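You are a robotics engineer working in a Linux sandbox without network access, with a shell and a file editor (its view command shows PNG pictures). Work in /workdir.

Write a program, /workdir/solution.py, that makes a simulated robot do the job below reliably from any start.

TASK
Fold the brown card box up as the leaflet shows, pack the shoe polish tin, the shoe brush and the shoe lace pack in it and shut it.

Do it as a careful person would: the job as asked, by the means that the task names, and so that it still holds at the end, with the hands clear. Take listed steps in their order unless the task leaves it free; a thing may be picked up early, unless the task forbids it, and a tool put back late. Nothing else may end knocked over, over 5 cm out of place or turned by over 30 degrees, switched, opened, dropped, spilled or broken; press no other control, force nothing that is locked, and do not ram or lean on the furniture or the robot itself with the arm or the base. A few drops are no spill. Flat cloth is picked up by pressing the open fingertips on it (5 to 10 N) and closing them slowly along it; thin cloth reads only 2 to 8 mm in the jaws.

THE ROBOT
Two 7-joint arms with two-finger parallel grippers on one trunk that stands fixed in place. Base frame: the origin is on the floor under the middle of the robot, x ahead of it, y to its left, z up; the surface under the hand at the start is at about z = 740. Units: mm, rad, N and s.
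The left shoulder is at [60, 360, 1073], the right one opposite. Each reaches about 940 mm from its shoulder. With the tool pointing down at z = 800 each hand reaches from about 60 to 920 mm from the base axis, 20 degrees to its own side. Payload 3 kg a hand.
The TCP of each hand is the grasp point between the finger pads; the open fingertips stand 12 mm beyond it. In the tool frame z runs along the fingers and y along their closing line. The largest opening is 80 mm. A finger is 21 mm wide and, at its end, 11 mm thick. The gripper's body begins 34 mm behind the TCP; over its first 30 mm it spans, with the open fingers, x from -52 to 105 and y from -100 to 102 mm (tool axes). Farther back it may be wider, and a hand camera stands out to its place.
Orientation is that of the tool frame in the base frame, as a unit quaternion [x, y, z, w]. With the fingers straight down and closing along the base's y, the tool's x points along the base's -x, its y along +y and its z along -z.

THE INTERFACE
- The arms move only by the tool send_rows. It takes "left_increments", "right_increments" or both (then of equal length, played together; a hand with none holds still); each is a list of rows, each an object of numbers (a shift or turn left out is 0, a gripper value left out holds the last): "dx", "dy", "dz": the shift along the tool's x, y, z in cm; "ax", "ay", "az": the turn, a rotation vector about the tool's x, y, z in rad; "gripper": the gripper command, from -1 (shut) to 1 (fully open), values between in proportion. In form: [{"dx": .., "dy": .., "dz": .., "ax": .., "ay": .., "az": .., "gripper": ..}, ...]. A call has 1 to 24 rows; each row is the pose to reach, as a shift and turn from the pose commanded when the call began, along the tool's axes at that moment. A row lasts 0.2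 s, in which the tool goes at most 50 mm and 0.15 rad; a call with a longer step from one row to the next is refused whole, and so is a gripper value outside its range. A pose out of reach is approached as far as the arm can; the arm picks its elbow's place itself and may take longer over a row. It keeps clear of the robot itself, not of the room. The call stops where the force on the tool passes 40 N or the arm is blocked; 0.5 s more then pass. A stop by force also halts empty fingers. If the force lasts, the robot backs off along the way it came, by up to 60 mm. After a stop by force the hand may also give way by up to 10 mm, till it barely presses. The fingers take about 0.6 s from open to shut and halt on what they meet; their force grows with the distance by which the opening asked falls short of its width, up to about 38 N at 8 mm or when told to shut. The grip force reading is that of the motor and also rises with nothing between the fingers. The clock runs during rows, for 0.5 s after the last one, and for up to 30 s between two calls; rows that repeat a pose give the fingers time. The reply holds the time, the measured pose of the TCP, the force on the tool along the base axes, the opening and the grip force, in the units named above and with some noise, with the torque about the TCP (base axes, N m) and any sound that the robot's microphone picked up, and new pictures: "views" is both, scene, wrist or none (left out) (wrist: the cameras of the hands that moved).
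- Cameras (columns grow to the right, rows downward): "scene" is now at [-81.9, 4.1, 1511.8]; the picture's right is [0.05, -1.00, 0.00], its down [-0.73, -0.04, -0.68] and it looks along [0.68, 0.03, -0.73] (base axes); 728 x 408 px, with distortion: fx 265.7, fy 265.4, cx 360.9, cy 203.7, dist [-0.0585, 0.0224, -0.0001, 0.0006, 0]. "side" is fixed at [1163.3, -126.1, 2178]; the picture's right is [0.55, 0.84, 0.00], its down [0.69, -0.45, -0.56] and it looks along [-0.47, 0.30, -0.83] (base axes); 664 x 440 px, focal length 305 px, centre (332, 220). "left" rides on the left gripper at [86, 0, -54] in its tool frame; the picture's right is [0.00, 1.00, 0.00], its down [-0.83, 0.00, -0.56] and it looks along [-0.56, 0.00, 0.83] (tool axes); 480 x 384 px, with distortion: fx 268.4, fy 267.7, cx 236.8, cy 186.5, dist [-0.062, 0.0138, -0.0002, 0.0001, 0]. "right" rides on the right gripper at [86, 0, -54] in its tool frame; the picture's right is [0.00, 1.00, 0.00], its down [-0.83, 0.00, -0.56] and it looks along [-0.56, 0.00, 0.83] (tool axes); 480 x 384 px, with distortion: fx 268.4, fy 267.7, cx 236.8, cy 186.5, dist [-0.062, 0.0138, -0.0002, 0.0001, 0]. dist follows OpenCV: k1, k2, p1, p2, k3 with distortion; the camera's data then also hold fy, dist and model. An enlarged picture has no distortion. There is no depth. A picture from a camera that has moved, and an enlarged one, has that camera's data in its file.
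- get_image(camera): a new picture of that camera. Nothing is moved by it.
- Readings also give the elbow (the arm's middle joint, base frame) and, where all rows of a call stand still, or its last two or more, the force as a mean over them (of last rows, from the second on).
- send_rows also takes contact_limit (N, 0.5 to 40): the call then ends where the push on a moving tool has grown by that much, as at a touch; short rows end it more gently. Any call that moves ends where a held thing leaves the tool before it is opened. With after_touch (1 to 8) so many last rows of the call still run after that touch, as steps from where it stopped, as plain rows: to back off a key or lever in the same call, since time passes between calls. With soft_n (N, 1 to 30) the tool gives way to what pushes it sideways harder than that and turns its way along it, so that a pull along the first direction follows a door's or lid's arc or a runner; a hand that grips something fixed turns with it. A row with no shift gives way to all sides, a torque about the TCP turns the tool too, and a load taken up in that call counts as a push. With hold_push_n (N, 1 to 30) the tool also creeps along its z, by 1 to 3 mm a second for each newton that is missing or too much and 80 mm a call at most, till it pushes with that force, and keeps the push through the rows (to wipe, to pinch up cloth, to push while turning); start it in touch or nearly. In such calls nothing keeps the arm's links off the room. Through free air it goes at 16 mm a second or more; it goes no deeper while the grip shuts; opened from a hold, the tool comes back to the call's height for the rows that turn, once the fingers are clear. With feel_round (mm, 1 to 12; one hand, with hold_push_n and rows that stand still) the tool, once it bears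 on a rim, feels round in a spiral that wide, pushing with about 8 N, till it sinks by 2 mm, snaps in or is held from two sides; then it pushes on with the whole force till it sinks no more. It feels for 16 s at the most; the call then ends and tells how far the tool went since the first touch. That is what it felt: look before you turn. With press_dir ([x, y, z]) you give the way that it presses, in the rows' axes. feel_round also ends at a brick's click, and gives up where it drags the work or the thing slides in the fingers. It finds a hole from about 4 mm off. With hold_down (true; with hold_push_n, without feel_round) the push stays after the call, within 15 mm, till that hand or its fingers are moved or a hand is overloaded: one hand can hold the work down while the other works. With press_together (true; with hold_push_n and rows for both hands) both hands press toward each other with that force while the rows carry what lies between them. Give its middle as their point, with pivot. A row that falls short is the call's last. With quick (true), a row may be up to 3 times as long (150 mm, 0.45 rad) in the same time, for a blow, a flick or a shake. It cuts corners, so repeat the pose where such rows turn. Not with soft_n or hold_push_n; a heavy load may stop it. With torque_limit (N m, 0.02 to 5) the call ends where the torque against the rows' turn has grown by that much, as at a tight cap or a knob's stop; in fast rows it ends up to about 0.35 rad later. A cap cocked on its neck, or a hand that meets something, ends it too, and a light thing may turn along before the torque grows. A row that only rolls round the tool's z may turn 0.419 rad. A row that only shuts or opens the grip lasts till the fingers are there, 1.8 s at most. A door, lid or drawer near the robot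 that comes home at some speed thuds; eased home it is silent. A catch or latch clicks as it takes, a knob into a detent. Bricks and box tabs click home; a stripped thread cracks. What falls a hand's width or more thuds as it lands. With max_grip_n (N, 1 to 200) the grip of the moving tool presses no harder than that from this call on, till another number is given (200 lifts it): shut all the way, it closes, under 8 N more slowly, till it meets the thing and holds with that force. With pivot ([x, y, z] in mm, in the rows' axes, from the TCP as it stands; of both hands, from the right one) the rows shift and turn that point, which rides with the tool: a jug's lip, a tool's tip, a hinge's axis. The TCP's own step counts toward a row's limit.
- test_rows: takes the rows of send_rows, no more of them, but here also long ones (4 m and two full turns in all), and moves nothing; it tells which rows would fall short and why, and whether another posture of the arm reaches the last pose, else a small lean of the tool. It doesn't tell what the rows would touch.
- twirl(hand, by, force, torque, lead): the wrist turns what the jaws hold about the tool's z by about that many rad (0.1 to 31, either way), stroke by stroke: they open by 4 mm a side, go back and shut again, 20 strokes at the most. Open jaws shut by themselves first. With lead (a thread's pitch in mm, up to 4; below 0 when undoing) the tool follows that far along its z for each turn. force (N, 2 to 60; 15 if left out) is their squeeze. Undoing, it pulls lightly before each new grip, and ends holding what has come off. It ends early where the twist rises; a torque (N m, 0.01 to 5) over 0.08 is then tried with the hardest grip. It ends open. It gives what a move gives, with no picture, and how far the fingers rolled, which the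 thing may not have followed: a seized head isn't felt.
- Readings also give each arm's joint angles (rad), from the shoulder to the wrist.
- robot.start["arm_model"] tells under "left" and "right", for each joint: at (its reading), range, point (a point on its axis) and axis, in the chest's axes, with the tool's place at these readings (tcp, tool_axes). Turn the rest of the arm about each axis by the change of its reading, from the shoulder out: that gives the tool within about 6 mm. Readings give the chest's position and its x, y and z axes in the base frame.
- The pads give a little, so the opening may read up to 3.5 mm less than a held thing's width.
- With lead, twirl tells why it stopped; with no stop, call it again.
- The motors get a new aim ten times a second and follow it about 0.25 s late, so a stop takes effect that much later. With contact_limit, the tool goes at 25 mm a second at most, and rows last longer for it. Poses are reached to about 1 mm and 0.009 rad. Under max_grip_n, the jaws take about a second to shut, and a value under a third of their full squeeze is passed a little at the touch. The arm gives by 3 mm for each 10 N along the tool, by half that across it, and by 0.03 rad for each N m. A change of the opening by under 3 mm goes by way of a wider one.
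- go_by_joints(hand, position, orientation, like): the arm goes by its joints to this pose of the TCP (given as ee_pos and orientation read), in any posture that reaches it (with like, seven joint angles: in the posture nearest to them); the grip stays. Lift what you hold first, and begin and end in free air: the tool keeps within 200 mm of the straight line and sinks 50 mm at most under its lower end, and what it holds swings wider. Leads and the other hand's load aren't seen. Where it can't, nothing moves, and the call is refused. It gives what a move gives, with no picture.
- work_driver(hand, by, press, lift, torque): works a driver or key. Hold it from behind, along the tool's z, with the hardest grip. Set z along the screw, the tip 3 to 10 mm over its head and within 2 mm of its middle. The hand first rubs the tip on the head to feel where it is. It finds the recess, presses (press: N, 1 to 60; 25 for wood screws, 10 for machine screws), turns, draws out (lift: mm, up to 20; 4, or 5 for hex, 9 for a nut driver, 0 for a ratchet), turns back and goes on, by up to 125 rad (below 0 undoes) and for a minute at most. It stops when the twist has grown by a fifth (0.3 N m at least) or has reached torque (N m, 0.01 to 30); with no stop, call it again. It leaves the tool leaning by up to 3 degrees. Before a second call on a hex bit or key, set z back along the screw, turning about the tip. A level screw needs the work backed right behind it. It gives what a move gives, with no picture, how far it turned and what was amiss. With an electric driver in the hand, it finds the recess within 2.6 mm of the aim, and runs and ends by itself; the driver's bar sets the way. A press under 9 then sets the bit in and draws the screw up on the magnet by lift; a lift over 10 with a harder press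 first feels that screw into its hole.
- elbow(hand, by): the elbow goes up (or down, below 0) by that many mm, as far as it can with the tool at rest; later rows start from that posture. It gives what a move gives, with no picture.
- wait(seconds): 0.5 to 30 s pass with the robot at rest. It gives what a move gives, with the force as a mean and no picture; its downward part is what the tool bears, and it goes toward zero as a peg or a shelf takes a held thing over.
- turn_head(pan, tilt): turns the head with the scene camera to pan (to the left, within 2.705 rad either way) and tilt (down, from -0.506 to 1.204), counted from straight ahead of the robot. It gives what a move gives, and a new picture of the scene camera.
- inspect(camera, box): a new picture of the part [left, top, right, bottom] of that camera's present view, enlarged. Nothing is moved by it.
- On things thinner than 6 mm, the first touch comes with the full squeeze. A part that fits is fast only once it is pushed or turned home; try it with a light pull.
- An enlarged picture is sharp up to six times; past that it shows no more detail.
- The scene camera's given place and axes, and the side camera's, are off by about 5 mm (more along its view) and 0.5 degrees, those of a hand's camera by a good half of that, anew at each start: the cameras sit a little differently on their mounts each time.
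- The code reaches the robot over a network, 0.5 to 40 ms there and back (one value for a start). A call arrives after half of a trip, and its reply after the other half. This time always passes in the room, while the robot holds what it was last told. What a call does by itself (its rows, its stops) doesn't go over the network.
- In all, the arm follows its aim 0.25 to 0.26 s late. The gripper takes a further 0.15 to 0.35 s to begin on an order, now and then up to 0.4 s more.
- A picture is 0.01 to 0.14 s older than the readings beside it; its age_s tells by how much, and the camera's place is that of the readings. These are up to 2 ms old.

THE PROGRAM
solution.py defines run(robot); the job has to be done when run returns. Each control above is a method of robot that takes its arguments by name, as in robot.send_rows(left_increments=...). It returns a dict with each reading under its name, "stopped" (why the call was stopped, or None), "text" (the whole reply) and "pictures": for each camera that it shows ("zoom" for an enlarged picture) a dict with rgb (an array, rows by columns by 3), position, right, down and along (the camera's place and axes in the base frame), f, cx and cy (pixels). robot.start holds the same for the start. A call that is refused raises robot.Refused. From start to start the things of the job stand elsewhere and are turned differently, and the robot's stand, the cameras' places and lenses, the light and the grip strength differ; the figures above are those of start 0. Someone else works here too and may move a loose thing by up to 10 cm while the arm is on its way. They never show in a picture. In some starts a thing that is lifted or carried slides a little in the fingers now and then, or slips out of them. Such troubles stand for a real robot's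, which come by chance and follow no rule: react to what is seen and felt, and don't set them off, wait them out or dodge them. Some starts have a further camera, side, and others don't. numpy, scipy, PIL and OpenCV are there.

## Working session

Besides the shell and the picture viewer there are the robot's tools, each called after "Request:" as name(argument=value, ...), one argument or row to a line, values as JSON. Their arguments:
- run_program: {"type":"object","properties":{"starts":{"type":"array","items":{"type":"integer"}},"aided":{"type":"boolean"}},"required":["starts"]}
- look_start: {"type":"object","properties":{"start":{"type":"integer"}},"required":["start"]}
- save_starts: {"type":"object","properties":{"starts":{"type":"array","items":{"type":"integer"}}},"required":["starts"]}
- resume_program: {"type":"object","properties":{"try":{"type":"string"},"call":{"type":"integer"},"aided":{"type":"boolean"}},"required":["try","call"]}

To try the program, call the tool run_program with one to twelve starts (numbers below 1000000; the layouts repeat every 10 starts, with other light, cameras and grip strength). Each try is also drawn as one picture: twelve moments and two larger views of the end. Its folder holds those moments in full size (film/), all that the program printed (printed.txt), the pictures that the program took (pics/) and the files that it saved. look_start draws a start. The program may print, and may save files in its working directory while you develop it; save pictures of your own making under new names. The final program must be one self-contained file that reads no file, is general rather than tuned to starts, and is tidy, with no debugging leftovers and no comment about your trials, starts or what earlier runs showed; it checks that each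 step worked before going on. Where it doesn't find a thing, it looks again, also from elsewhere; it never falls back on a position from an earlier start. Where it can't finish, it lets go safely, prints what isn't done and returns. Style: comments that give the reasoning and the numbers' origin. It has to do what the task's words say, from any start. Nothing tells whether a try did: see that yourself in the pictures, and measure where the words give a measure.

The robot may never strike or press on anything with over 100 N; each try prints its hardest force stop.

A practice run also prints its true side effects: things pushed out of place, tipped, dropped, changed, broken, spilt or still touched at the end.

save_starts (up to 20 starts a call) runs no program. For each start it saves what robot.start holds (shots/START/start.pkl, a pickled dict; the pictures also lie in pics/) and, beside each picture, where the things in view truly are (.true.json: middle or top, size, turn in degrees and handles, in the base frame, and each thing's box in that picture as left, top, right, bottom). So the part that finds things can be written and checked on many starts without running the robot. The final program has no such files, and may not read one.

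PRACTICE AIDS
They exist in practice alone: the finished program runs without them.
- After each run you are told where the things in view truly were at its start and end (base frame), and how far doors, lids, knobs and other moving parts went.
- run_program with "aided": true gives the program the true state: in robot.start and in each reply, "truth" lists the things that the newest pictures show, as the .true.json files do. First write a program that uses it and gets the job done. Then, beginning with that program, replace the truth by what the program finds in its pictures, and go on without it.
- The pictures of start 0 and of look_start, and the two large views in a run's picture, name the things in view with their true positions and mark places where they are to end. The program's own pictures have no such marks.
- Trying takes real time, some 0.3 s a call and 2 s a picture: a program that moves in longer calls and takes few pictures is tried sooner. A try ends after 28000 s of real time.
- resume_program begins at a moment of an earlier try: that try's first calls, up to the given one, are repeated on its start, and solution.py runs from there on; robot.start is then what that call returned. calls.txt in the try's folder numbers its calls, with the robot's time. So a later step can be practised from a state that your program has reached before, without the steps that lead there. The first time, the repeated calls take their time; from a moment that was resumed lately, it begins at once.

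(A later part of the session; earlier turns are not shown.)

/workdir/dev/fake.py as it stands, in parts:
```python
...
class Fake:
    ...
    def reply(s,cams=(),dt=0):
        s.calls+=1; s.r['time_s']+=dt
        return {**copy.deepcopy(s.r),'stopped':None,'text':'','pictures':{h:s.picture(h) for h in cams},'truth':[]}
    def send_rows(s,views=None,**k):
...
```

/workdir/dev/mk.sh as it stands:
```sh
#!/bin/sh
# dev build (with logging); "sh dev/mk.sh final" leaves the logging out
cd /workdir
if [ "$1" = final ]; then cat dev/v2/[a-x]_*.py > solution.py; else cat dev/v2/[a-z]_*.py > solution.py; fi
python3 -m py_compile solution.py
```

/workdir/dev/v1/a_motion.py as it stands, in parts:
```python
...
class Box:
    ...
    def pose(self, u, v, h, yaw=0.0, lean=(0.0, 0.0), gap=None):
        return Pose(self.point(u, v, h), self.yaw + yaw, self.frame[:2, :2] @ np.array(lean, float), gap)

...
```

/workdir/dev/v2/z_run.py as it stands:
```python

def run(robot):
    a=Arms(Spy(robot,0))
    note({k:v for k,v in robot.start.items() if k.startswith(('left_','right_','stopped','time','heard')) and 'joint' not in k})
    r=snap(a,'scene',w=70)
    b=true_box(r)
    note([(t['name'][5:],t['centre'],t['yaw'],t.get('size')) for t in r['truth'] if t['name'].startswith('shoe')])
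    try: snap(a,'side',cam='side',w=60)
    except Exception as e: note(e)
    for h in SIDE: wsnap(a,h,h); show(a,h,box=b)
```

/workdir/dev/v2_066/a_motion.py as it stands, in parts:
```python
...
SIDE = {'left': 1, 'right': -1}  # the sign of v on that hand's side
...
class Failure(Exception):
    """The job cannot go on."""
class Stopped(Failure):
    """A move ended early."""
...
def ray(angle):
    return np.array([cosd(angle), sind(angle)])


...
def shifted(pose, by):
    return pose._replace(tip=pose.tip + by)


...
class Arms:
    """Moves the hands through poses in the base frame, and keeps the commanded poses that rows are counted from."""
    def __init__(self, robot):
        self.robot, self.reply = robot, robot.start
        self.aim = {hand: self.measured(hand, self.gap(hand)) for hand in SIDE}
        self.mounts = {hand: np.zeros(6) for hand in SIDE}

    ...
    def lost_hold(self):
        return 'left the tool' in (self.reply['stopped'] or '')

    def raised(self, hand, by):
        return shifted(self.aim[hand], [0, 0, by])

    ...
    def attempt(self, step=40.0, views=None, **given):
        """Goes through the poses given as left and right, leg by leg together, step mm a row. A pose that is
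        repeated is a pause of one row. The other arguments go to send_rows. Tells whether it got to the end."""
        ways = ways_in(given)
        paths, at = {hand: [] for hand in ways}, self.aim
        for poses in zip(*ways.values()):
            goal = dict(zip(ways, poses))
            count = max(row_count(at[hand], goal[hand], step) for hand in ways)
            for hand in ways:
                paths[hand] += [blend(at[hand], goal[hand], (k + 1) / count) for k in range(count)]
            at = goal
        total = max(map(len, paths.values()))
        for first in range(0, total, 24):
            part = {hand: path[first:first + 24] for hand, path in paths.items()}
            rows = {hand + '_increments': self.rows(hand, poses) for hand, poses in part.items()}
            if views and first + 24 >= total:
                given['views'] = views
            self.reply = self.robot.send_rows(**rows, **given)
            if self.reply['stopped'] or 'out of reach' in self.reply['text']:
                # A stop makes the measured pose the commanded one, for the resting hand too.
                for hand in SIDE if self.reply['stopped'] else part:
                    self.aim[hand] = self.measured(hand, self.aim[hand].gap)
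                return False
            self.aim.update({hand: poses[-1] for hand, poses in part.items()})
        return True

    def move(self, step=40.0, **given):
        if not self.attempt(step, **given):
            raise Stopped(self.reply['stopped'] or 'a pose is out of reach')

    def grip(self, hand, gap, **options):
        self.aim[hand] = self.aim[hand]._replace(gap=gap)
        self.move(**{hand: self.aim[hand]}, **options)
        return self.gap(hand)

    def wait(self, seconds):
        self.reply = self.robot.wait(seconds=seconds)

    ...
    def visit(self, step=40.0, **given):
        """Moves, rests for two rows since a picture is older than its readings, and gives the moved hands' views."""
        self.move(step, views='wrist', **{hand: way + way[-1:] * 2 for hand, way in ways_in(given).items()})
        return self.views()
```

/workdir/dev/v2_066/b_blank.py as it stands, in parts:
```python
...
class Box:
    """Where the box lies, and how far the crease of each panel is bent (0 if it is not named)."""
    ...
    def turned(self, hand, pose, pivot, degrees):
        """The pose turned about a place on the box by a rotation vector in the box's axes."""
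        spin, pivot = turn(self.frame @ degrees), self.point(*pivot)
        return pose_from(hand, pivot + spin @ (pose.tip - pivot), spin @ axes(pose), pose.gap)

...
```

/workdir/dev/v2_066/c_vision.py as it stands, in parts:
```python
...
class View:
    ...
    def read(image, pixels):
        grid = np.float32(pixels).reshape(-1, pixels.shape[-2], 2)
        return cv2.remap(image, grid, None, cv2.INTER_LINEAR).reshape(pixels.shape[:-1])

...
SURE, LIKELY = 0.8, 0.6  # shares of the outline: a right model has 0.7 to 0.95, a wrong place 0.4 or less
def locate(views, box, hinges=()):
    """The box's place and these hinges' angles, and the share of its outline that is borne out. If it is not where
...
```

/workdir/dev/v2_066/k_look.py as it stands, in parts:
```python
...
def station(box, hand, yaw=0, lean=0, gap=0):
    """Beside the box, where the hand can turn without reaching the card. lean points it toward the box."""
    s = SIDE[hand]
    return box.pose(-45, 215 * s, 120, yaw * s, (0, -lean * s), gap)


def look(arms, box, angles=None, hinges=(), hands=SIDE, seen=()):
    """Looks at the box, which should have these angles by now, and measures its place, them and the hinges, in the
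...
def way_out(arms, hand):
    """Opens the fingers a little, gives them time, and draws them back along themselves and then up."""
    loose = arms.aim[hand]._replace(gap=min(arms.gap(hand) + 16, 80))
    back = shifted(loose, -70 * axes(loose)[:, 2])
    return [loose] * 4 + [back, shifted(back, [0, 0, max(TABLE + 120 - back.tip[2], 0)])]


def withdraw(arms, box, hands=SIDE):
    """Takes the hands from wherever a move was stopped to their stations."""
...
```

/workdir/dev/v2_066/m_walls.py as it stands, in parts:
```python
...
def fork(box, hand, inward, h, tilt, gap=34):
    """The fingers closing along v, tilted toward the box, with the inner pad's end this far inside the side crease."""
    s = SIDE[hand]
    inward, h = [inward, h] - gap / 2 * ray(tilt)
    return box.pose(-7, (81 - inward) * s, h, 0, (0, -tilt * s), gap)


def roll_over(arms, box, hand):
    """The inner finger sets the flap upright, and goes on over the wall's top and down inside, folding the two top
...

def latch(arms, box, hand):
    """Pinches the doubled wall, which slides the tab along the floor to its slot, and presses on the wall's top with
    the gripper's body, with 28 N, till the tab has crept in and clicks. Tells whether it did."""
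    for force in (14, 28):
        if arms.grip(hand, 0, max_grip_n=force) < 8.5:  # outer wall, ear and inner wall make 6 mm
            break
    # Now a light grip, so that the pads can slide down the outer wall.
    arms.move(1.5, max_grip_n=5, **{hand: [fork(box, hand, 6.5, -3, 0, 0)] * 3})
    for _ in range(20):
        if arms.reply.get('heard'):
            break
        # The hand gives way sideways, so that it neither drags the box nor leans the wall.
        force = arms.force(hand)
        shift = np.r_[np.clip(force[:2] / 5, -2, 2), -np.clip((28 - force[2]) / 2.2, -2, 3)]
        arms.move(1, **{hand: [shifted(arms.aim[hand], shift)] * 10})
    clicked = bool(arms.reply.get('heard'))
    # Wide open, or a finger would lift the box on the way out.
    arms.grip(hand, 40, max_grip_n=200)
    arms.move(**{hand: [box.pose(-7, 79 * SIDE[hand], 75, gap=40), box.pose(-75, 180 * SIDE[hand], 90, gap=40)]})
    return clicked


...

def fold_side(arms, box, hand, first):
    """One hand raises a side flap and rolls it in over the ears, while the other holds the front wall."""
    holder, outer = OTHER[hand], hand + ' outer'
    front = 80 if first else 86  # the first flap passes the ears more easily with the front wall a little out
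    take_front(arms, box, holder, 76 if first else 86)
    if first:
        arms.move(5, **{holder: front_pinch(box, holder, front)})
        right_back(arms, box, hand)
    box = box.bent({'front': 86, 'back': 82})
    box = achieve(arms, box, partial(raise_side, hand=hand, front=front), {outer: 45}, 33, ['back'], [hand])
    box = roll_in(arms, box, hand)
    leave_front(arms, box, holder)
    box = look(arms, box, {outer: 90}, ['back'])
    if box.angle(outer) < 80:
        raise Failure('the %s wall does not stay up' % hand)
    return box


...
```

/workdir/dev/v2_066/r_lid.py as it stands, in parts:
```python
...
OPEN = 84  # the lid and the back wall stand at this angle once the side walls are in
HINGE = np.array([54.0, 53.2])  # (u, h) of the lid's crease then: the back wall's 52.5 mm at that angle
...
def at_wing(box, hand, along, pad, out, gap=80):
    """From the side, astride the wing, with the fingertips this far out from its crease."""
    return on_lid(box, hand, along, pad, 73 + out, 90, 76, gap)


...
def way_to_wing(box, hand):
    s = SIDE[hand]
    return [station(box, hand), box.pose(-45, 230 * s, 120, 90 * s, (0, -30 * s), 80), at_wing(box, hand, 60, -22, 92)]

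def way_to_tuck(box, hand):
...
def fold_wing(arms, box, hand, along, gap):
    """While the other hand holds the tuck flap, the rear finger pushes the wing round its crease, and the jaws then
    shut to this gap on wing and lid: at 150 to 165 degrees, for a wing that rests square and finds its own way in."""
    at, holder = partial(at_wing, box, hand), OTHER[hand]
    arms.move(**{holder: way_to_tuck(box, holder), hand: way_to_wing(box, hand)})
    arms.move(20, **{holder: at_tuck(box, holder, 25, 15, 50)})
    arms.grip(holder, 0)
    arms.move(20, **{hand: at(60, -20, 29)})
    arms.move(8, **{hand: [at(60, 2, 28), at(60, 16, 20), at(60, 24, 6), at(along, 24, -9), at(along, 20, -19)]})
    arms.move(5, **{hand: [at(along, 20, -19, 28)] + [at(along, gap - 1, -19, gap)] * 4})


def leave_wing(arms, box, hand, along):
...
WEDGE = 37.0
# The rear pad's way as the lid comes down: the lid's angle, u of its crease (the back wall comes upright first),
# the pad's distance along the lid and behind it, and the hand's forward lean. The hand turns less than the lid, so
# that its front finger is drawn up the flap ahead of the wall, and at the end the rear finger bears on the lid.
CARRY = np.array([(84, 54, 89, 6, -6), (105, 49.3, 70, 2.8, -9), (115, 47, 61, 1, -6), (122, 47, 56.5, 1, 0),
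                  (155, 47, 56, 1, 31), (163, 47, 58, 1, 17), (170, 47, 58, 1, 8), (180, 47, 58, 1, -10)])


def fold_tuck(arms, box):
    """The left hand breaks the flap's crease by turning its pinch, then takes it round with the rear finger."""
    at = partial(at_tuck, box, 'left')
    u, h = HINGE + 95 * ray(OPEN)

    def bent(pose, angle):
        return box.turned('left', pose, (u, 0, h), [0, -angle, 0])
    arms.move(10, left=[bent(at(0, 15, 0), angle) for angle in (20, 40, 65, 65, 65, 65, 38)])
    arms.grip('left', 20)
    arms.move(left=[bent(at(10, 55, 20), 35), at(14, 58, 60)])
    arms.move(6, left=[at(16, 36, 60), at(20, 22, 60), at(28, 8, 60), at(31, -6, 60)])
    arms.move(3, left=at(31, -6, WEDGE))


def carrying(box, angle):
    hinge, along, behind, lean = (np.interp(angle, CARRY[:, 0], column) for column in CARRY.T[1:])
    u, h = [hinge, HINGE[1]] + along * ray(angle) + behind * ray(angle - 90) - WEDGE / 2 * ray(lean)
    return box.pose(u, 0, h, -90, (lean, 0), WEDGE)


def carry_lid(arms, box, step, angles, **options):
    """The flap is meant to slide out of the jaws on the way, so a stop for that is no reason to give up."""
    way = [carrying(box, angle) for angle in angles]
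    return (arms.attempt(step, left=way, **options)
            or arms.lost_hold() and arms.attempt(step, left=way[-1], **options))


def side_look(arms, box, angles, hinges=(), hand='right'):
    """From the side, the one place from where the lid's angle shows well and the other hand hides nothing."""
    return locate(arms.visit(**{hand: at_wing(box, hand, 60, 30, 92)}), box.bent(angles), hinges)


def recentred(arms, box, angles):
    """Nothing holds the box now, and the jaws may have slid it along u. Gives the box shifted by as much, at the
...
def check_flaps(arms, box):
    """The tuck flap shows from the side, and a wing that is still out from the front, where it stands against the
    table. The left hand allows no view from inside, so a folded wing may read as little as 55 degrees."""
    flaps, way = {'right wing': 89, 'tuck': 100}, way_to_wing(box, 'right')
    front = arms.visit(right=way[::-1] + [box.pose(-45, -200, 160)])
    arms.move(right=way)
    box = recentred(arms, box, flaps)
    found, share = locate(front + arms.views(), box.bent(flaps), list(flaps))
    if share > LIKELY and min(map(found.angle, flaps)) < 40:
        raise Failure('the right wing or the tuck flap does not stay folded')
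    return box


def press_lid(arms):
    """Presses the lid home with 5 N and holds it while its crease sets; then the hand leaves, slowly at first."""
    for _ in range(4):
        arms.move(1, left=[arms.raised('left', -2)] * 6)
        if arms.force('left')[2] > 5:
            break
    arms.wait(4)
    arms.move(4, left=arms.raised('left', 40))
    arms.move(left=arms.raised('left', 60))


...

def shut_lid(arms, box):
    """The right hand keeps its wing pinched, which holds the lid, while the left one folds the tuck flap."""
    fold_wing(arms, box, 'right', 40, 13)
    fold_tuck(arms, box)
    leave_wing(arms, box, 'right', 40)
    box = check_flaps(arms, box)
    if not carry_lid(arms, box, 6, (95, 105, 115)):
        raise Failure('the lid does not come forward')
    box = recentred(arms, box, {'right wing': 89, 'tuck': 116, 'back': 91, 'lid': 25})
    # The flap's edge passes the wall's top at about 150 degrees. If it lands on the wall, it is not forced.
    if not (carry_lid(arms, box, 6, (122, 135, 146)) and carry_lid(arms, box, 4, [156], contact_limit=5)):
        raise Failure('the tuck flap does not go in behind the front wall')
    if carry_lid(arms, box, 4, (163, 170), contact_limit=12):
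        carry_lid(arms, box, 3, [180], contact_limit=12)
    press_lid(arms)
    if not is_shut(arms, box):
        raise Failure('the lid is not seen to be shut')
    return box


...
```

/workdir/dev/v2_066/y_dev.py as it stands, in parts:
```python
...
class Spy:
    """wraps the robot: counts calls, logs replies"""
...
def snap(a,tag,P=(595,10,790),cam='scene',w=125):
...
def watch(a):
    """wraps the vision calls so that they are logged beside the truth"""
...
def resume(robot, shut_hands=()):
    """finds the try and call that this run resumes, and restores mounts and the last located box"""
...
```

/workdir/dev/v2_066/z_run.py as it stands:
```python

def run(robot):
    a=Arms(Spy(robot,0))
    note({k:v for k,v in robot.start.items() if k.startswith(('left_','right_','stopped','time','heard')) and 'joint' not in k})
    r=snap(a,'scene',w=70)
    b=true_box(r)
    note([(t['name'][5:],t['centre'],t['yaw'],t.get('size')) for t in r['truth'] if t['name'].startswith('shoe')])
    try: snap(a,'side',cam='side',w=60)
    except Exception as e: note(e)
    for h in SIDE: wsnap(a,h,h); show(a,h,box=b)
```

```bash
cd /workdir && python3 - <<'EOF'
def sub(f,a,b):
    s=open(f).read(); assert s.count(a)==1,(f,a,s.count(a)); open(f,'w').write(s.replace(a,b))
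f='dev/v2/a_motion.py'
sub(f,"self.robot, self.reply = robot, robot.start\n","self.robot, self.reply, self.clicks = robot, robot.start, 0\n")
sub(f,"""            self.reply = self.robot.send_rows(**rows, **given)
""","""            self.reply = self.robot.send_rows(**rows, **given)
            self.clicks += 'click' in (self.reply.get('heard') or '')
""")
f='dev/v2/m_walls.py'
s=open(f).read()
i,j=s.index('def latch('),s.index('def fold_side(')
s=s[:i]+'''def latch(arms, box, hand, clicks):
    """Pinches the doubled wall, which slides the tab along the floor to its slot, and presses on the wall's top with
    the gripper's body, with 28 N, till the tab has crept in and there are more clicks than these."""
    for force in (14, 28):
        if arms.grip(hand, 0, max_grip_n=force) < 8.5:  # outer wall, ear and inner wall make 6 mm
            break
    # Now a light grip, so that the pads can slide down the outer wall. Should they stick, 14 mm still make under 40 N.
    arms.attempt(1.5, max_grip_n=5, **{hand: [fork(box, hand, 6.5, -1, 0, 0)] * 3})
    for _ in range(20):
        if arms.clicks > clicks:
            break
        # The hand gives way sideways, so that it neither drags the box nor leans the wall.
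        force = arms.force(hand)
        shift = np.r_[np.clip(force[:2] / 5, -2, 2), -np.clip((28 - force[2]) / 2.2, -2, 3)]
        arms.attempt(1, **{hand: [shifted(arms.aim[hand], shift)] * 10})
    # Wide open, or a finger would lift the box on the way out.
    arms.grip(hand, 40, max_grip_n=200)
    arms.move(**{hand: [box.pose(-7, 79 * SIDE[hand], 75, gap=40), box.pose(-75, 180 * SIDE[hand], 90, gap=40)]})


def roll_in(arms, box, hand):
    """Rolls and presses till the tab clicks. A wall that stays up after three silent goes is held by its tab too."""
    outer, top, inner = (hand + ' ' + part for part in ('outer', 'top', 'inner'))
    clicks = arms.clicks
    for _ in range(3):
        try:
            roll_over(arms, box, hand)
            latch(arms, box, hand, clicks)
        except Stopped:
            withdraw(arms, box, [hand])
        if arms.clicks > clicks:
            break
        # Unlatched, the flap's three creases spring back to 0.6 of their 90 degrees.
        box = look(arms, box.bent({outer: 54, top: 54, inner: 54}), hinges=[outer, inner], hands=[hand])
    if arms.clicks == clicks and box.angle(outer) < 75:
        raise Failure('the tab of the %s wall does not click in' % hand)
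    return box.bent({outer: 90, top: 90, inner: 90, hand + ' front ear': 89, hand + ' back ear': 89})


'''+s[j:]
open(f,'w').write(s)

f='dev/v2/r_lid.py'
sub(f,"the rear finger pushes the wing round its crease","the front finger pushes the wing round its crease")
s=open(f).read()
i,j=s.index("# The rear pad's way as the lid"),s.index('def side_look(')
s=s[:i]+'''# The rear pad's way as the lid comes down: the lid's angle, u of its crease (the back wall comes upright first),
# the pad's distance along the lid and behind it, the hand's forward lean and its opening. The hand turns less than
# the lid, which keeps its front finger 6 mm over the wall. With the flap's edge 10 mm behind the wall the jaws open,
# so that it springs against the wall and comes down clear of the things; the rear finger takes the lid home.
CARRY = np.array([(84, 54, 89, 6, -6, WEDGE), (105, 49.3, 70, 2.8, -9, WEDGE), (115, 47, 61, 1, -6, WEDGE),
                  (122, 47, 56.5, 1, 0, WEDGE), (146, 47, 56, 1, 22, WEDGE), (157, 47, 56, 1, 20, WEDGE),
                  (160, 47, 57, 1, 8, 55), (170, 47, 58, 1, 3, 55), (180, 47, 58, 1, -10, 55)])


def break_tuck(arms, box):
    """The left hand breaks the flap's crease by turning its pinch, and lets go."""
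    at = partial(at_tuck, box, 'left')
    u, h = HINGE + 95 * ray(OPEN)

    def bent(pose, angle):
        return box.turned('left', pose, (u, 0, h), [0, -angle, 0])
    arms.move(10, left=[bent(at(0, 15, 0), angle) for angle in (20, 40, 65, 65, 65, 65, 38)])
    arms.grip('left', 20)
    arms.move(left=bent(at(10, 55, 20), 35))


def wedge_tuck(arms, box):
    """The left hand's front finger takes the flap round, and the jaws close in. Then the right hand can let go."""
    at = partial(at_tuck, box, 'left')
    arms.move(left=at(14, 58, 60))
    arms.move(6, left=[at(16, 36, 60), at(20, 22, 60), at(28, 8, 60), at(31, -6, 60)])
    arms.move(3, left=at(31, -6, WEDGE))
    leave_wing(arms, box, 'right', 40)


def carrying(box, angle):
    hinge, along, behind, lean, gap = (np.interp(angle, CARRY[:, 0], column) for column in CARRY.T[1:])
    u, h = [hinge, HINGE[1]] + along * ray(angle) + behind * ray(angle - 90) - gap / 2 * ray(lean)
    return box.pose(u, 0, h, -90, (lean, 0), gap)


def carry_lid(arms, box, step, angles, **options):
    """The flap may slide in the jaws on the way, so a stop for that is no reason to give up."""
    way = [carrying(box, angle) for angle in angles]
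    if not (arms.attempt(step, left=way, **options)
            or arms.lost_hold() and arms.attempt(step, left=way[-1], **options)):
        raise Stopped('the lid meets something on its way down')


'''+s[j:]
i,j=s.index("def press_lid("),s.index('# ------------------------------------------------------------------------------------------------------- the job') if 0 else s.index('\n\n# -----',s.index('def shut_lid'))
s=s[:i]+'''def lower_lid(arms, box):
    """Takes the lid down, presses it home with 5 N and holds it while its crease sets; then leaves it slowly."""
    carry_lid(arms, box, 6, (95, 105, 115))
    box = recentred(arms, box, {'right wing': 89, 'tuck': 116, 'back': 91, 'lid': 25})
    carry_lid(arms, box, 6, (122, 135, 146))
    # The flap's edge passes the wall's top at about 152 degrees. If it lands on the wall, it is not forced.
    carry_lid(arms, box, 4, [157], contact_limit=5)
    carry_lid(arms, box, 4, [160] * 4)
    arms.attempt(4, contact_limit=12, left=[carrying(box, 170), carrying(box, 180)])
    for _ in range(6):
        arms.move(1, left=[arms.raised('left', -2)] * 6)
        if arms.force('left')[2] > 5:
            break
    arms.wait(4)
    arms.move(4, left=arms.raised('left', 40))
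    arms.move(left=arms.raised('left', 60))


def look_at_lid(arms, box):
    """Looks from the right, and in doubt from the left, for a lid that is shut or has sprung half open."""
    arms.move(left=box.pose(-20, 215, 150, -45))
    for hand in ('right', 'left'):
        if hand == 'left':
            arms.move(left=way_to_wing(box, 'left'))
        views, fits = arms.visit(**{hand: at_wing(box, hand, 60, 30, 92)}), []
        for back, lid, tuck in ((90, 90, 88), (88, 45, 72)):
            fits.append(locate(views, box.bent({'right wing': 89, 'back': back, 'lid': lid, 'tuck': tuck}), ['lid']))
            if fits[-1][1] > SURE:
                break
        found, share = max(fits, key=lambda fit: fit[1])
        if share > LIKELY:
            return found
    raise Failure('the lid is not seen to be shut')


def reopen(arms, box):
    """Stands a half open lid up again, and leaves the right hand holding it. Both hands fold a wing on to the lid
    and pinch it, at the same time so that the box stays, and so far along that the fingers clear the side walls."""
    sprung = box.angle('back') + box.angle('lid')

    def both(angle, *places):
        return {hand: [box.turned(hand, at_wing(box, hand, 68, *place), (HINGE[0], 0, HINGE[1]), [0, OPEN - angle, 0])
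                       for place in places] for hand in SIDE}
    arms.move(left=way_to_wing(box, 'left'), right=way_to_wing(box, 'right')[-1])
    arms.move(20, **both(sprung, (-20, 92), (-20, 29)))
    arms.move(8, **both(sprung, (2, 28), (16, 20), (24, 6), (24, -9), (20, -19)))
    arms.move(5, **both(sprung, (20, -19, 28), *[(12, -19, 13)] * 4))
    for angle in np.linspace(sprung, OPEN, 4)[1:]:
        arms.move(6, **both(angle, (12, -19, 13)))
    at = partial(at_wing, box, 'right')
    arms.move(5, right=[at(68, 18, -19, 28)] * 2 + [at(40, 18, -19, 28)] + [at(40, 12, -19, 13)] * 4)
    leave_wing(arms, box, 'left', 68)
    arms.move(left=way_to_tuck(box, 'left'))
    return box.bent({'back': OPEN, 'lid': 0})


def shut_lid(arms, box):
    """The right hand keeps its wing pinched, which holds the lid, while the left one folds the tuck flap."""
    fold_wing(arms, box, 'right', 40, 13)
    break_tuck(arms, box)
    for goes_left in (2, 1, 0):
        try:
            wedge_tuck(arms, box)
            box = check_flaps(arms, box)
            lower_lid(arms, box)
        except Stopped:
            arms.move(15, **{hand: way_out(arms, hand) for hand in SIDE})
        box = look_at_lid(arms, box)
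        if box.angle('lid') > 80:  # a shut lid is bent by about 90 degrees
            return box
        if not goes_left or box.angle('lid') > 55:  # under a lower lid there is no room for a finger
            raise Failure('the lid does not shut')
        box = reopen(arms, box)
'''+s[j:]
s=s.replace("raise Failure('the right wing or the tuck flap does not stay folded')","raise Stopped('the right wing or the tuck flap does not stay folded')")
open(f,'w').write(s)
EOF
cat dev/z_run_full.py; grep -n "fold_tuck\|wedge" runs/067_start112/dev.txt | head; python3 dev/lg.py 067_start112 244 254
```

```text
run0=run
Arms0=Arms
def Arms(robot):
    a=Arms0(robot); watch(a); return a
def run(robot):
    run0(Spy(robot,0))
244 turn_left_wing_in:4 L-44,216,119 g0 R-45,-215,118 g0 | box596,-1 y2
245 turn_left_wing_in:6 L-42,27,169 g80 | box596,-1 y2
246 look:9 L-43,125,170 g0 R-41,-126,169 g0 | box596,-1 y2
247 fold_wing:4 L-14,178,199 g50 R68,-186,111 g80 | box596,-1 y2
248 fold_wing:4 L75,4,209 g50 R125,-164,107 g80 | box596,-1 y2
249 fold_wing:5 L69,2,162 g50 | box596,-1 y2
250 fold_wing:6 L69,1,163 g1 | box596,-1 y3
251 fold_wing:7 R120,-104,107 F-0,-3,1 g80 | box597,0 y3
252 fold_wing:8 R78,-54,89 F0,-2,0 g80 | box597,-1 y3
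253 fold_wing:9 R54,-54,93 g13 | box596,-1 y3
254 fold_tuck:7 L66,2,160 F0,-0,3 g1 | box589,-2 y2 t2
```

```bash
cd /workdir && python3 - <<'EOF'
def sub(f,a,b):
    s=open(f).read(); assert s.count(a)==1,(f,a,s.count(a)); open(f,'w').write(s.replace(a,b))
f='dev/v2/r_lid.py'
sub(f,"raise Stopped('the right wing or the tuck flap does not stay folded')","raise Failure('the right wing or the tuck flap does not stay folded')")
sub(f,"""        except Stopped:
            arms.move(15, **{hand: way_out""","""        except Failure:
            arms.move(15, **{hand: way_out""")
EOF
cat > dev/z_run_lid.py <<'EOF'

FORCE=1
def run(robot):
    a,box,n=resume(robot,['left'])
    G=globals(); lower0=lower_lid; count=[0]
    def lower_(arms,box):
        count[0]+=1
        if count[0]>FORCE: return lower0(arms,box)
        carry_lid(arms, box, 6, (95, 105, 115,122,135))
        for ang in (136,150,165):
            p=carrying(box,ang); u,h=np.array([47,53.2])+57*ray(ang)+ray(ang-90)-40*ray(0)
            arms.move(5,left=box.pose(u,0,h,-90,(0,0),80))
        arms.wait(4); snap(arms,'forced',w=60,cam='side')
        raise Stopped('forced')
    reopen0=reopen
    def reopen_(arms,box):
        snap(arms,'sprung',w=60,cam='side'); out=reopen0(arms,box); snap(arms,'reopened',w=70,cam='side'); return out
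    G.update(lower_lid=lower_,reopen=reopen_,fold_wing=lambda *k:None)
    try: shut_lid(a,box); print('shut')
    except (Failure,robot.Refused) as e: print('FAIL',e)
    snap(a,'end',w=70,cam='side')
EOF
cp dev/z_run_lid.py dev/v2/z_run.py; sh dev/mk.sh; awk 'length>120' dev/v2/[a-x]_*.py
```

```text
(no output)
```

Request:
resume_program(
  try="067_start112",
  call=253,
  aided=true,
)

```text
start 112: the program ran to its end; ended at 675 s after 28 calls; force stops 1, the hardest at 46 N; side effects: none; picture: runs/070_start112/film.png
truly, at the start (base frame, mm): brown card box middle [638.0, 65.0, 741.0], turned -61.0 degrees; shoe polish tin middle [667.0, 319.0, 749.0], turned -68.0 degrees; brown card box inside top [642.0, 67.0, 742.0], turned -61.0 degrees; shoe brush middle [610.0, -318.0, 751.0], turned -91.0 degrees; shoe lace pack middle [732.0, -312.0, 749.0], turned -77.0 degrees; brown card box left back ear middle [653.0, 187.0, 741.0], turned to 0.0 degrees (shut 90.0, open 0.0); brown card box left outer wall middle [586.0, 158.0, 741.0], turned to -0.0 degrees (shut 90.0, open 0.0); brown card box left wall top middle [572.0, 183.0, 741.0], turned to -0.0 degrees (shut 90.0, open 0.0); brown card box left inner wall middle [558.0, 207.0, 741.0], turned to -0.0 degrees (shut 90.0, open 0.0); brown card box left lid wing middle [723.0, 218.0, 741.0], turned to 0.0 degrees (shut 90.0, open 0.0); brown card box left front ear middle [526.0, 116.0, 741.0], turned to -0.0 degrees (shut 90.0, open 0.0); brown card box back wall middle [703.0, 102.0, 741.0], turned to -0.0 degrees (shut 90.0, open 0.0); brown card box lid middle [767.0, 138.0, 741.0], turned to -0.0 degrees (shut 90.0, open 0.0); brown card box front wall middle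 [574.0, 29.0, 741.0], turned to 0.0 degrees (shut 90.0, open 0.0); brown card box right front ear middle [623.0, -57.0, 741.0], turned to -0.0 degrees (shut 90.0, open 0.0); brown card box tuck flap middle [828.0, 172.0, 741.0], turned to -0.0 degrees (shut 90.0, open 0.0)
truly, at the end (base frame, mm): brown card box middle [727.0, -32.0, 741.0], turned -145.0 degrees; shoe polish tin middle [753.0, -41.0, 751.0], turned -129.0 degrees; brown card box inside top [729.0, -36.0, 742.0], turned -145.0 degrees; shoe brush middle [610.0, -318.0, 751.0], turned -91.0 degrees; shoe lace pack middle [732.0, -312.0, 749.0], turned -77.0 degrees; brown card box right lid wing middle [668.0, -108.0, 838.0], turned to 1.4 degrees (shut 90.0, open 0.0); brown card box right wall top middle [662.0, -77.0, 793.0], turned to 89.1 degrees (shut 90.0, open 0.0); brown card box right outer wall middle [660.0, -79.0, 767.0], turned to 89.5 degrees (shut 90.0, open 0.0); brown card box right inner wall middle [664.0, -76.0, 768.0], turned to 90.1 degrees (shut 90.0, open 0.0); brown card box lid middle [743.0, -56.0, 837.0], turned to 21.5 degrees (shut 90.0, open 0.0); brown card box right front ear middle [645.0, -53.0, 767.0], turned to 89.4 degrees (shut 90.0, open 0.0); brown card box tuck flap middle [728.0, -34.0, 902.0], turned to -0.3 degrees (shut 90.0, open 0.0); brown card box back wall middle [754.0, -72.0, 767.0], turned to 91.1 degrees (shut 90.0, open 0.0); brown card box front wall middle [698.0, 9.0, 767.0], turned to 85.9 degrees (shut 90.0, open 0.0); brown card box left front ear middle [774.0, 37.0, 767.0], turned to 89.4 degrees (shut 90.0, open 0.0); brown card box left lid wing middle [818.0, -4.0, 838.0], turned to -1.3 degrees (shut 90.0, open 0.0)
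truly, parts that move: brown card box left back ear turns from 90 (shut) to 0 (open) degrees: 0 at the start, -4.8 to 150.9 on the way, 89.4 at the end; brown card box left outer wall turns from 90 (shut) to 0 (open) degrees: -0 at the start, -1.8 to 90.9 on the way, 89.4 at the end; brown card box left wall top turns from 90 (shut) to 0 (open) degrees: -0 at the start, -0.4 to 89.7 on the way, 88.2 at the end; brown card box left inner wall turns from 90 (shut) to 0 (open) degrees: -0 at the start, -0 to 105.6 on the way, 90.9 at the end; brown card box left lid wing turns from 90 (shut) to 0 (open) degrees: 0 at the start, -6.8 to 0.2 on the way, -1.3 at the end; brown card box left front ear turns from 90 (shut) to 0 (open) degrees: -0 at the start, -3.1 to 157.8 on the way, 89.4 at the end; brown card box back wall turns from 90 (shut) to 0 (open) degrees: -0 at the start, -0 to 91.1 on the way, 91.1 at the end; brown card box lid turns from 90 (shut) to 0 (open) degrees: -0 at the start, -3.6 to 45.2 on the way, 21.5 at the end
FAIL the lid is not seen to be shut
```

```bash
cd /workdir && cat > dev/v2/z_run.py <<'EOF'

def run(robot):
    a=Arms(Spy(robot,0))
    for x,y,yaw,lid in((582,20,4,55),(602,-20,-4,42)):
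        box=Box([x,y,740],yaw,{'back':88,'lid':lid})
        try:
            a.move(left=station(box,'left'),right=station(box,'right'))
            a.move(left=box.pose(-20, 215, 150, -45),right=way_to_wing(box,'right'))
            a.move(right=at_wing(box, 'right', 60, 30, 92))
            reopen(a,box); leave_wing(a,box,'right',40)
            a.move(left=way_to_tuck(box,'left')[::-1],right=way_to_wing(box,'right')[::-1]); print('ok')
        except (Failure,robot.Refused) as e: print('FAIL',e,a.reply['text'][:300])
EOF
sh dev/mk.sh
```

```text
(no output)
```

Request:
run_program(
  starts=[0],
  aided=true,
)

```text
start 0: the program ran to its end; ended at 102 s after 40 calls; force stops 0; side effects: none; picture: runs/071_start0/film.png
truly, at the start (base frame, mm): brown card box middle [659.0, 35.0, 741.0], turned -127.0 degrees; shoe polish tin middle [605.0, 292.0, 749.0], turned -121.0 degrees; brown card box inside top [662.0, 33.0, 742.0], turned -127.0 degrees; shoe brush middle [641.0, -268.0, 751.0], turned -54.0 degrees; shoe lace pack middle [736.0, -251.0, 749.0], turned -92.0 degrees; brown card box left front ear middle [660.0, 158.0, 741.0], turned to -0.0 degrees (shut 90.0, open 0.0); brown card box front wall middle [600.0, 80.0, 741.0], turned to 0.0 degrees (shut 90.0, open 0.0); brown card box left outer wall middle [723.0, 121.0, 741.0], turned to -0.0 degrees (shut 90.0, open 0.0); brown card box left wall top middle [740.0, 144.0, 741.0], turned to -0.0 degrees (shut 90.0, open 0.0); brown card box left inner wall middle [757.0, 166.0, 741.0], turned to -0.0 degrees (shut 90.0, open 0.0); brown card box right front ear middle [541.0, -1.0, 741.0], turned to -0.0 degrees (shut 90.0, open 0.0); brown card box right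 inner wall middle [561.0, -95.0, 741.0], turned to -0.0 degrees (shut 90.0, open 0.0); brown card box right wall top middle [578.0, -73.0, 741.0], turned to -0.0 degrees (shut 90.0, open 0.0); brown card box left back ear middle [777.0, 71.0, 741.0], turned to 0.0 degrees (shut 90.0, open 0.0); brown card box right outer wall middle [595.0, -50.0, 741.0], turned to -0.0 degrees (shut 90.0, open 0.0); brown card box back wall middle [719.0, -10.0, 741.0], turned to -0.0 degrees (shut 90.0, open 0.0)
truly, at the end (base frame, mm): brown card box middle [656.0, 35.0, 741.0], turned -127.0 degrees; shoe polish tin middle [605.0, 292.0, 749.0], turned -121.0 degrees; brown card box inside top [659.0, 32.0, 742.0], turned -127.0 degrees; shoe brush middle [641.0, -268.0, 751.0], turned -54.0 degrees; shoe lace pack middle [736.0, -251.0, 749.0], turned -92.0 degrees; brown card box left front ear middle [658.0, 158.0, 741.0], turned to 0.0 degrees (shut 90.0, open 0.0); brown card box front wall middle [597.0, 79.0, 741.0], turned to 0.0 degrees (shut 90.0, open 0.0); brown card box right inner wall middle [558.0, -95.0, 741.0], turned to 0.1 degrees (shut 90.0, open 0.0); brown card box right wall top middle [575.0, -73.0, 741.0], turned to -0.1 degrees (shut 90.0, open 0.0); brown card box left outer wall middle [720.0, 120.0, 741.0], turned to 0.0 degrees (shut 90.0, open 0.0); brown card box left wall top middle [737.0, 143.0, 741.0], turned to -0.0 degrees (shut 90.0, open 0.0); brown card box right back ear middle [654.0, -88.0, 741.0], turned to 0.0 degrees (shut 90.0, open 0.0); brown card box right outer wall middle [592.0, -51.0, 741.0], turned to 0.0 degrees (shut 90.0, open 0.0); brown card box left inner wall middle [754.0, 165.0, 741.0], turned to -0.0 degrees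 (shut 90.0, open 0.0); brown card box right front ear middle [538.0, -1.0, 741.0], turned to 0.0 degrees (shut 90.0, open 0.0); brown card box right lid wing middle [720.0, -128.0, 741.0], turned to -0.0 degrees (shut 90.0, open 0.0)
truly, parts that move: brown card box left front ear turns from 90 (shut) to 0 (open) degrees: -0 at the start, -0 to -0 on the way, 0 at the end; brown card box front wall turns from 90 (shut) to 0 (open) degrees: 0 at the start, 0 to 0 on the way, 0 at the end; brown card box left outer wall turns from 90 (shut) to 0 (open) degrees: -0 at the start, -0 to -0 on the way, 0 at the end; brown card box left wall top turns from 90 (shut) to 0 (open) degrees: -0 at the start, -0 to -0 on the way, -0 at the end; brown card box left inner wall turns from 90 (shut) to 0 (open) degrees: -0 at the start, -0 to -0 on the way, -0 at the end; brown card box right front ear turns from 90 (shut) to 0 (open) degrees: -0 at the start, -0 to -0 on the way, 0 at the end; brown card box right inner wall turns from 90 (shut) to 0 (open) degrees: -0 at the start, -0 to 0.1 on the way, 0.1 at the end; brown card box right wall top turns from 90 (shut) to 0 (open) degrees: -0 at the start, -0.1 to -0 on the way, -0.1 at the end
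ok
ok
```

```bash
cd /workdir && python3 - <<'EOF'
def sub(f,a,b):
    s=open(f).read(); assert s.count(a)==1,(f,a,s.count(a)); open(f,'w').write(s.replace(a,b))
sub('dev/v2/r_lid.py',"    sprung = box.angle('back') + box.angle('lid')\n","    sprung = min(box.angle('back') + box.angle('lid'), 135)  # turned farther, the grippers would reach the table\n")
EOF
cat > dev/z_run_force.py <<'EOF'

run0=run
Arms0=Arms
def Arms(robot):
    a=Arms0(robot); watch(a); return a
def run(robot):
    MODE=(1,0,1,2)[int(round(robot.start['left_ee_pos'][0]*10+robot.start['right_ee_pos'][1]*10))%4]; print('mode',MODE)
    G=globals(); lower0=lower_lid; count=[0]
    def lower_(arms,box):
        count[0]+=1
        if count[0]>1 or not MODE: return lower0(arms,box)
        carry_lid(arms, box, 6, (95, 105, 115))
        if MODE==1:
            carry_lid(arms, box, 6, (122,135))
            for ang in (136,150,165):
                u,h=np.array([47,53.2])+57*ray(ang)+ray(ang-90)-40*ray(0)
                arms.move(5,left=box.pose(u,0,h,-90,(0,0),80))
            arms.wait(4)
        raise Stopped('forced')
    reopen0=reopen
    def reopen_(arms,box):
        snap(arms,'sprung',w=70); out=reopen0(arms,box); snap(arms,'reopened',w=80); return out
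    G.update(lower_lid=lower_,reopen=reopen_)
    run0(Spy(robot,0))
EOF
cp dev/z_run_force.py dev/v2/z_run.py; sh dev/mk.sh; awk 'length>120' dev/v2/[a-x]_*.py; python3 dev/fake.py 0 2>&1 | tail -2 | cut -c1-200
```

```text
Stopped: the tab of the right wall does not click in. Not done: raise and roll in the side walls; pack the tin; pack the brush; pack the lace pack; fold in the left wing; fold in the right wing and th
calls 217 pictures 23 time 473.9999999999994
```

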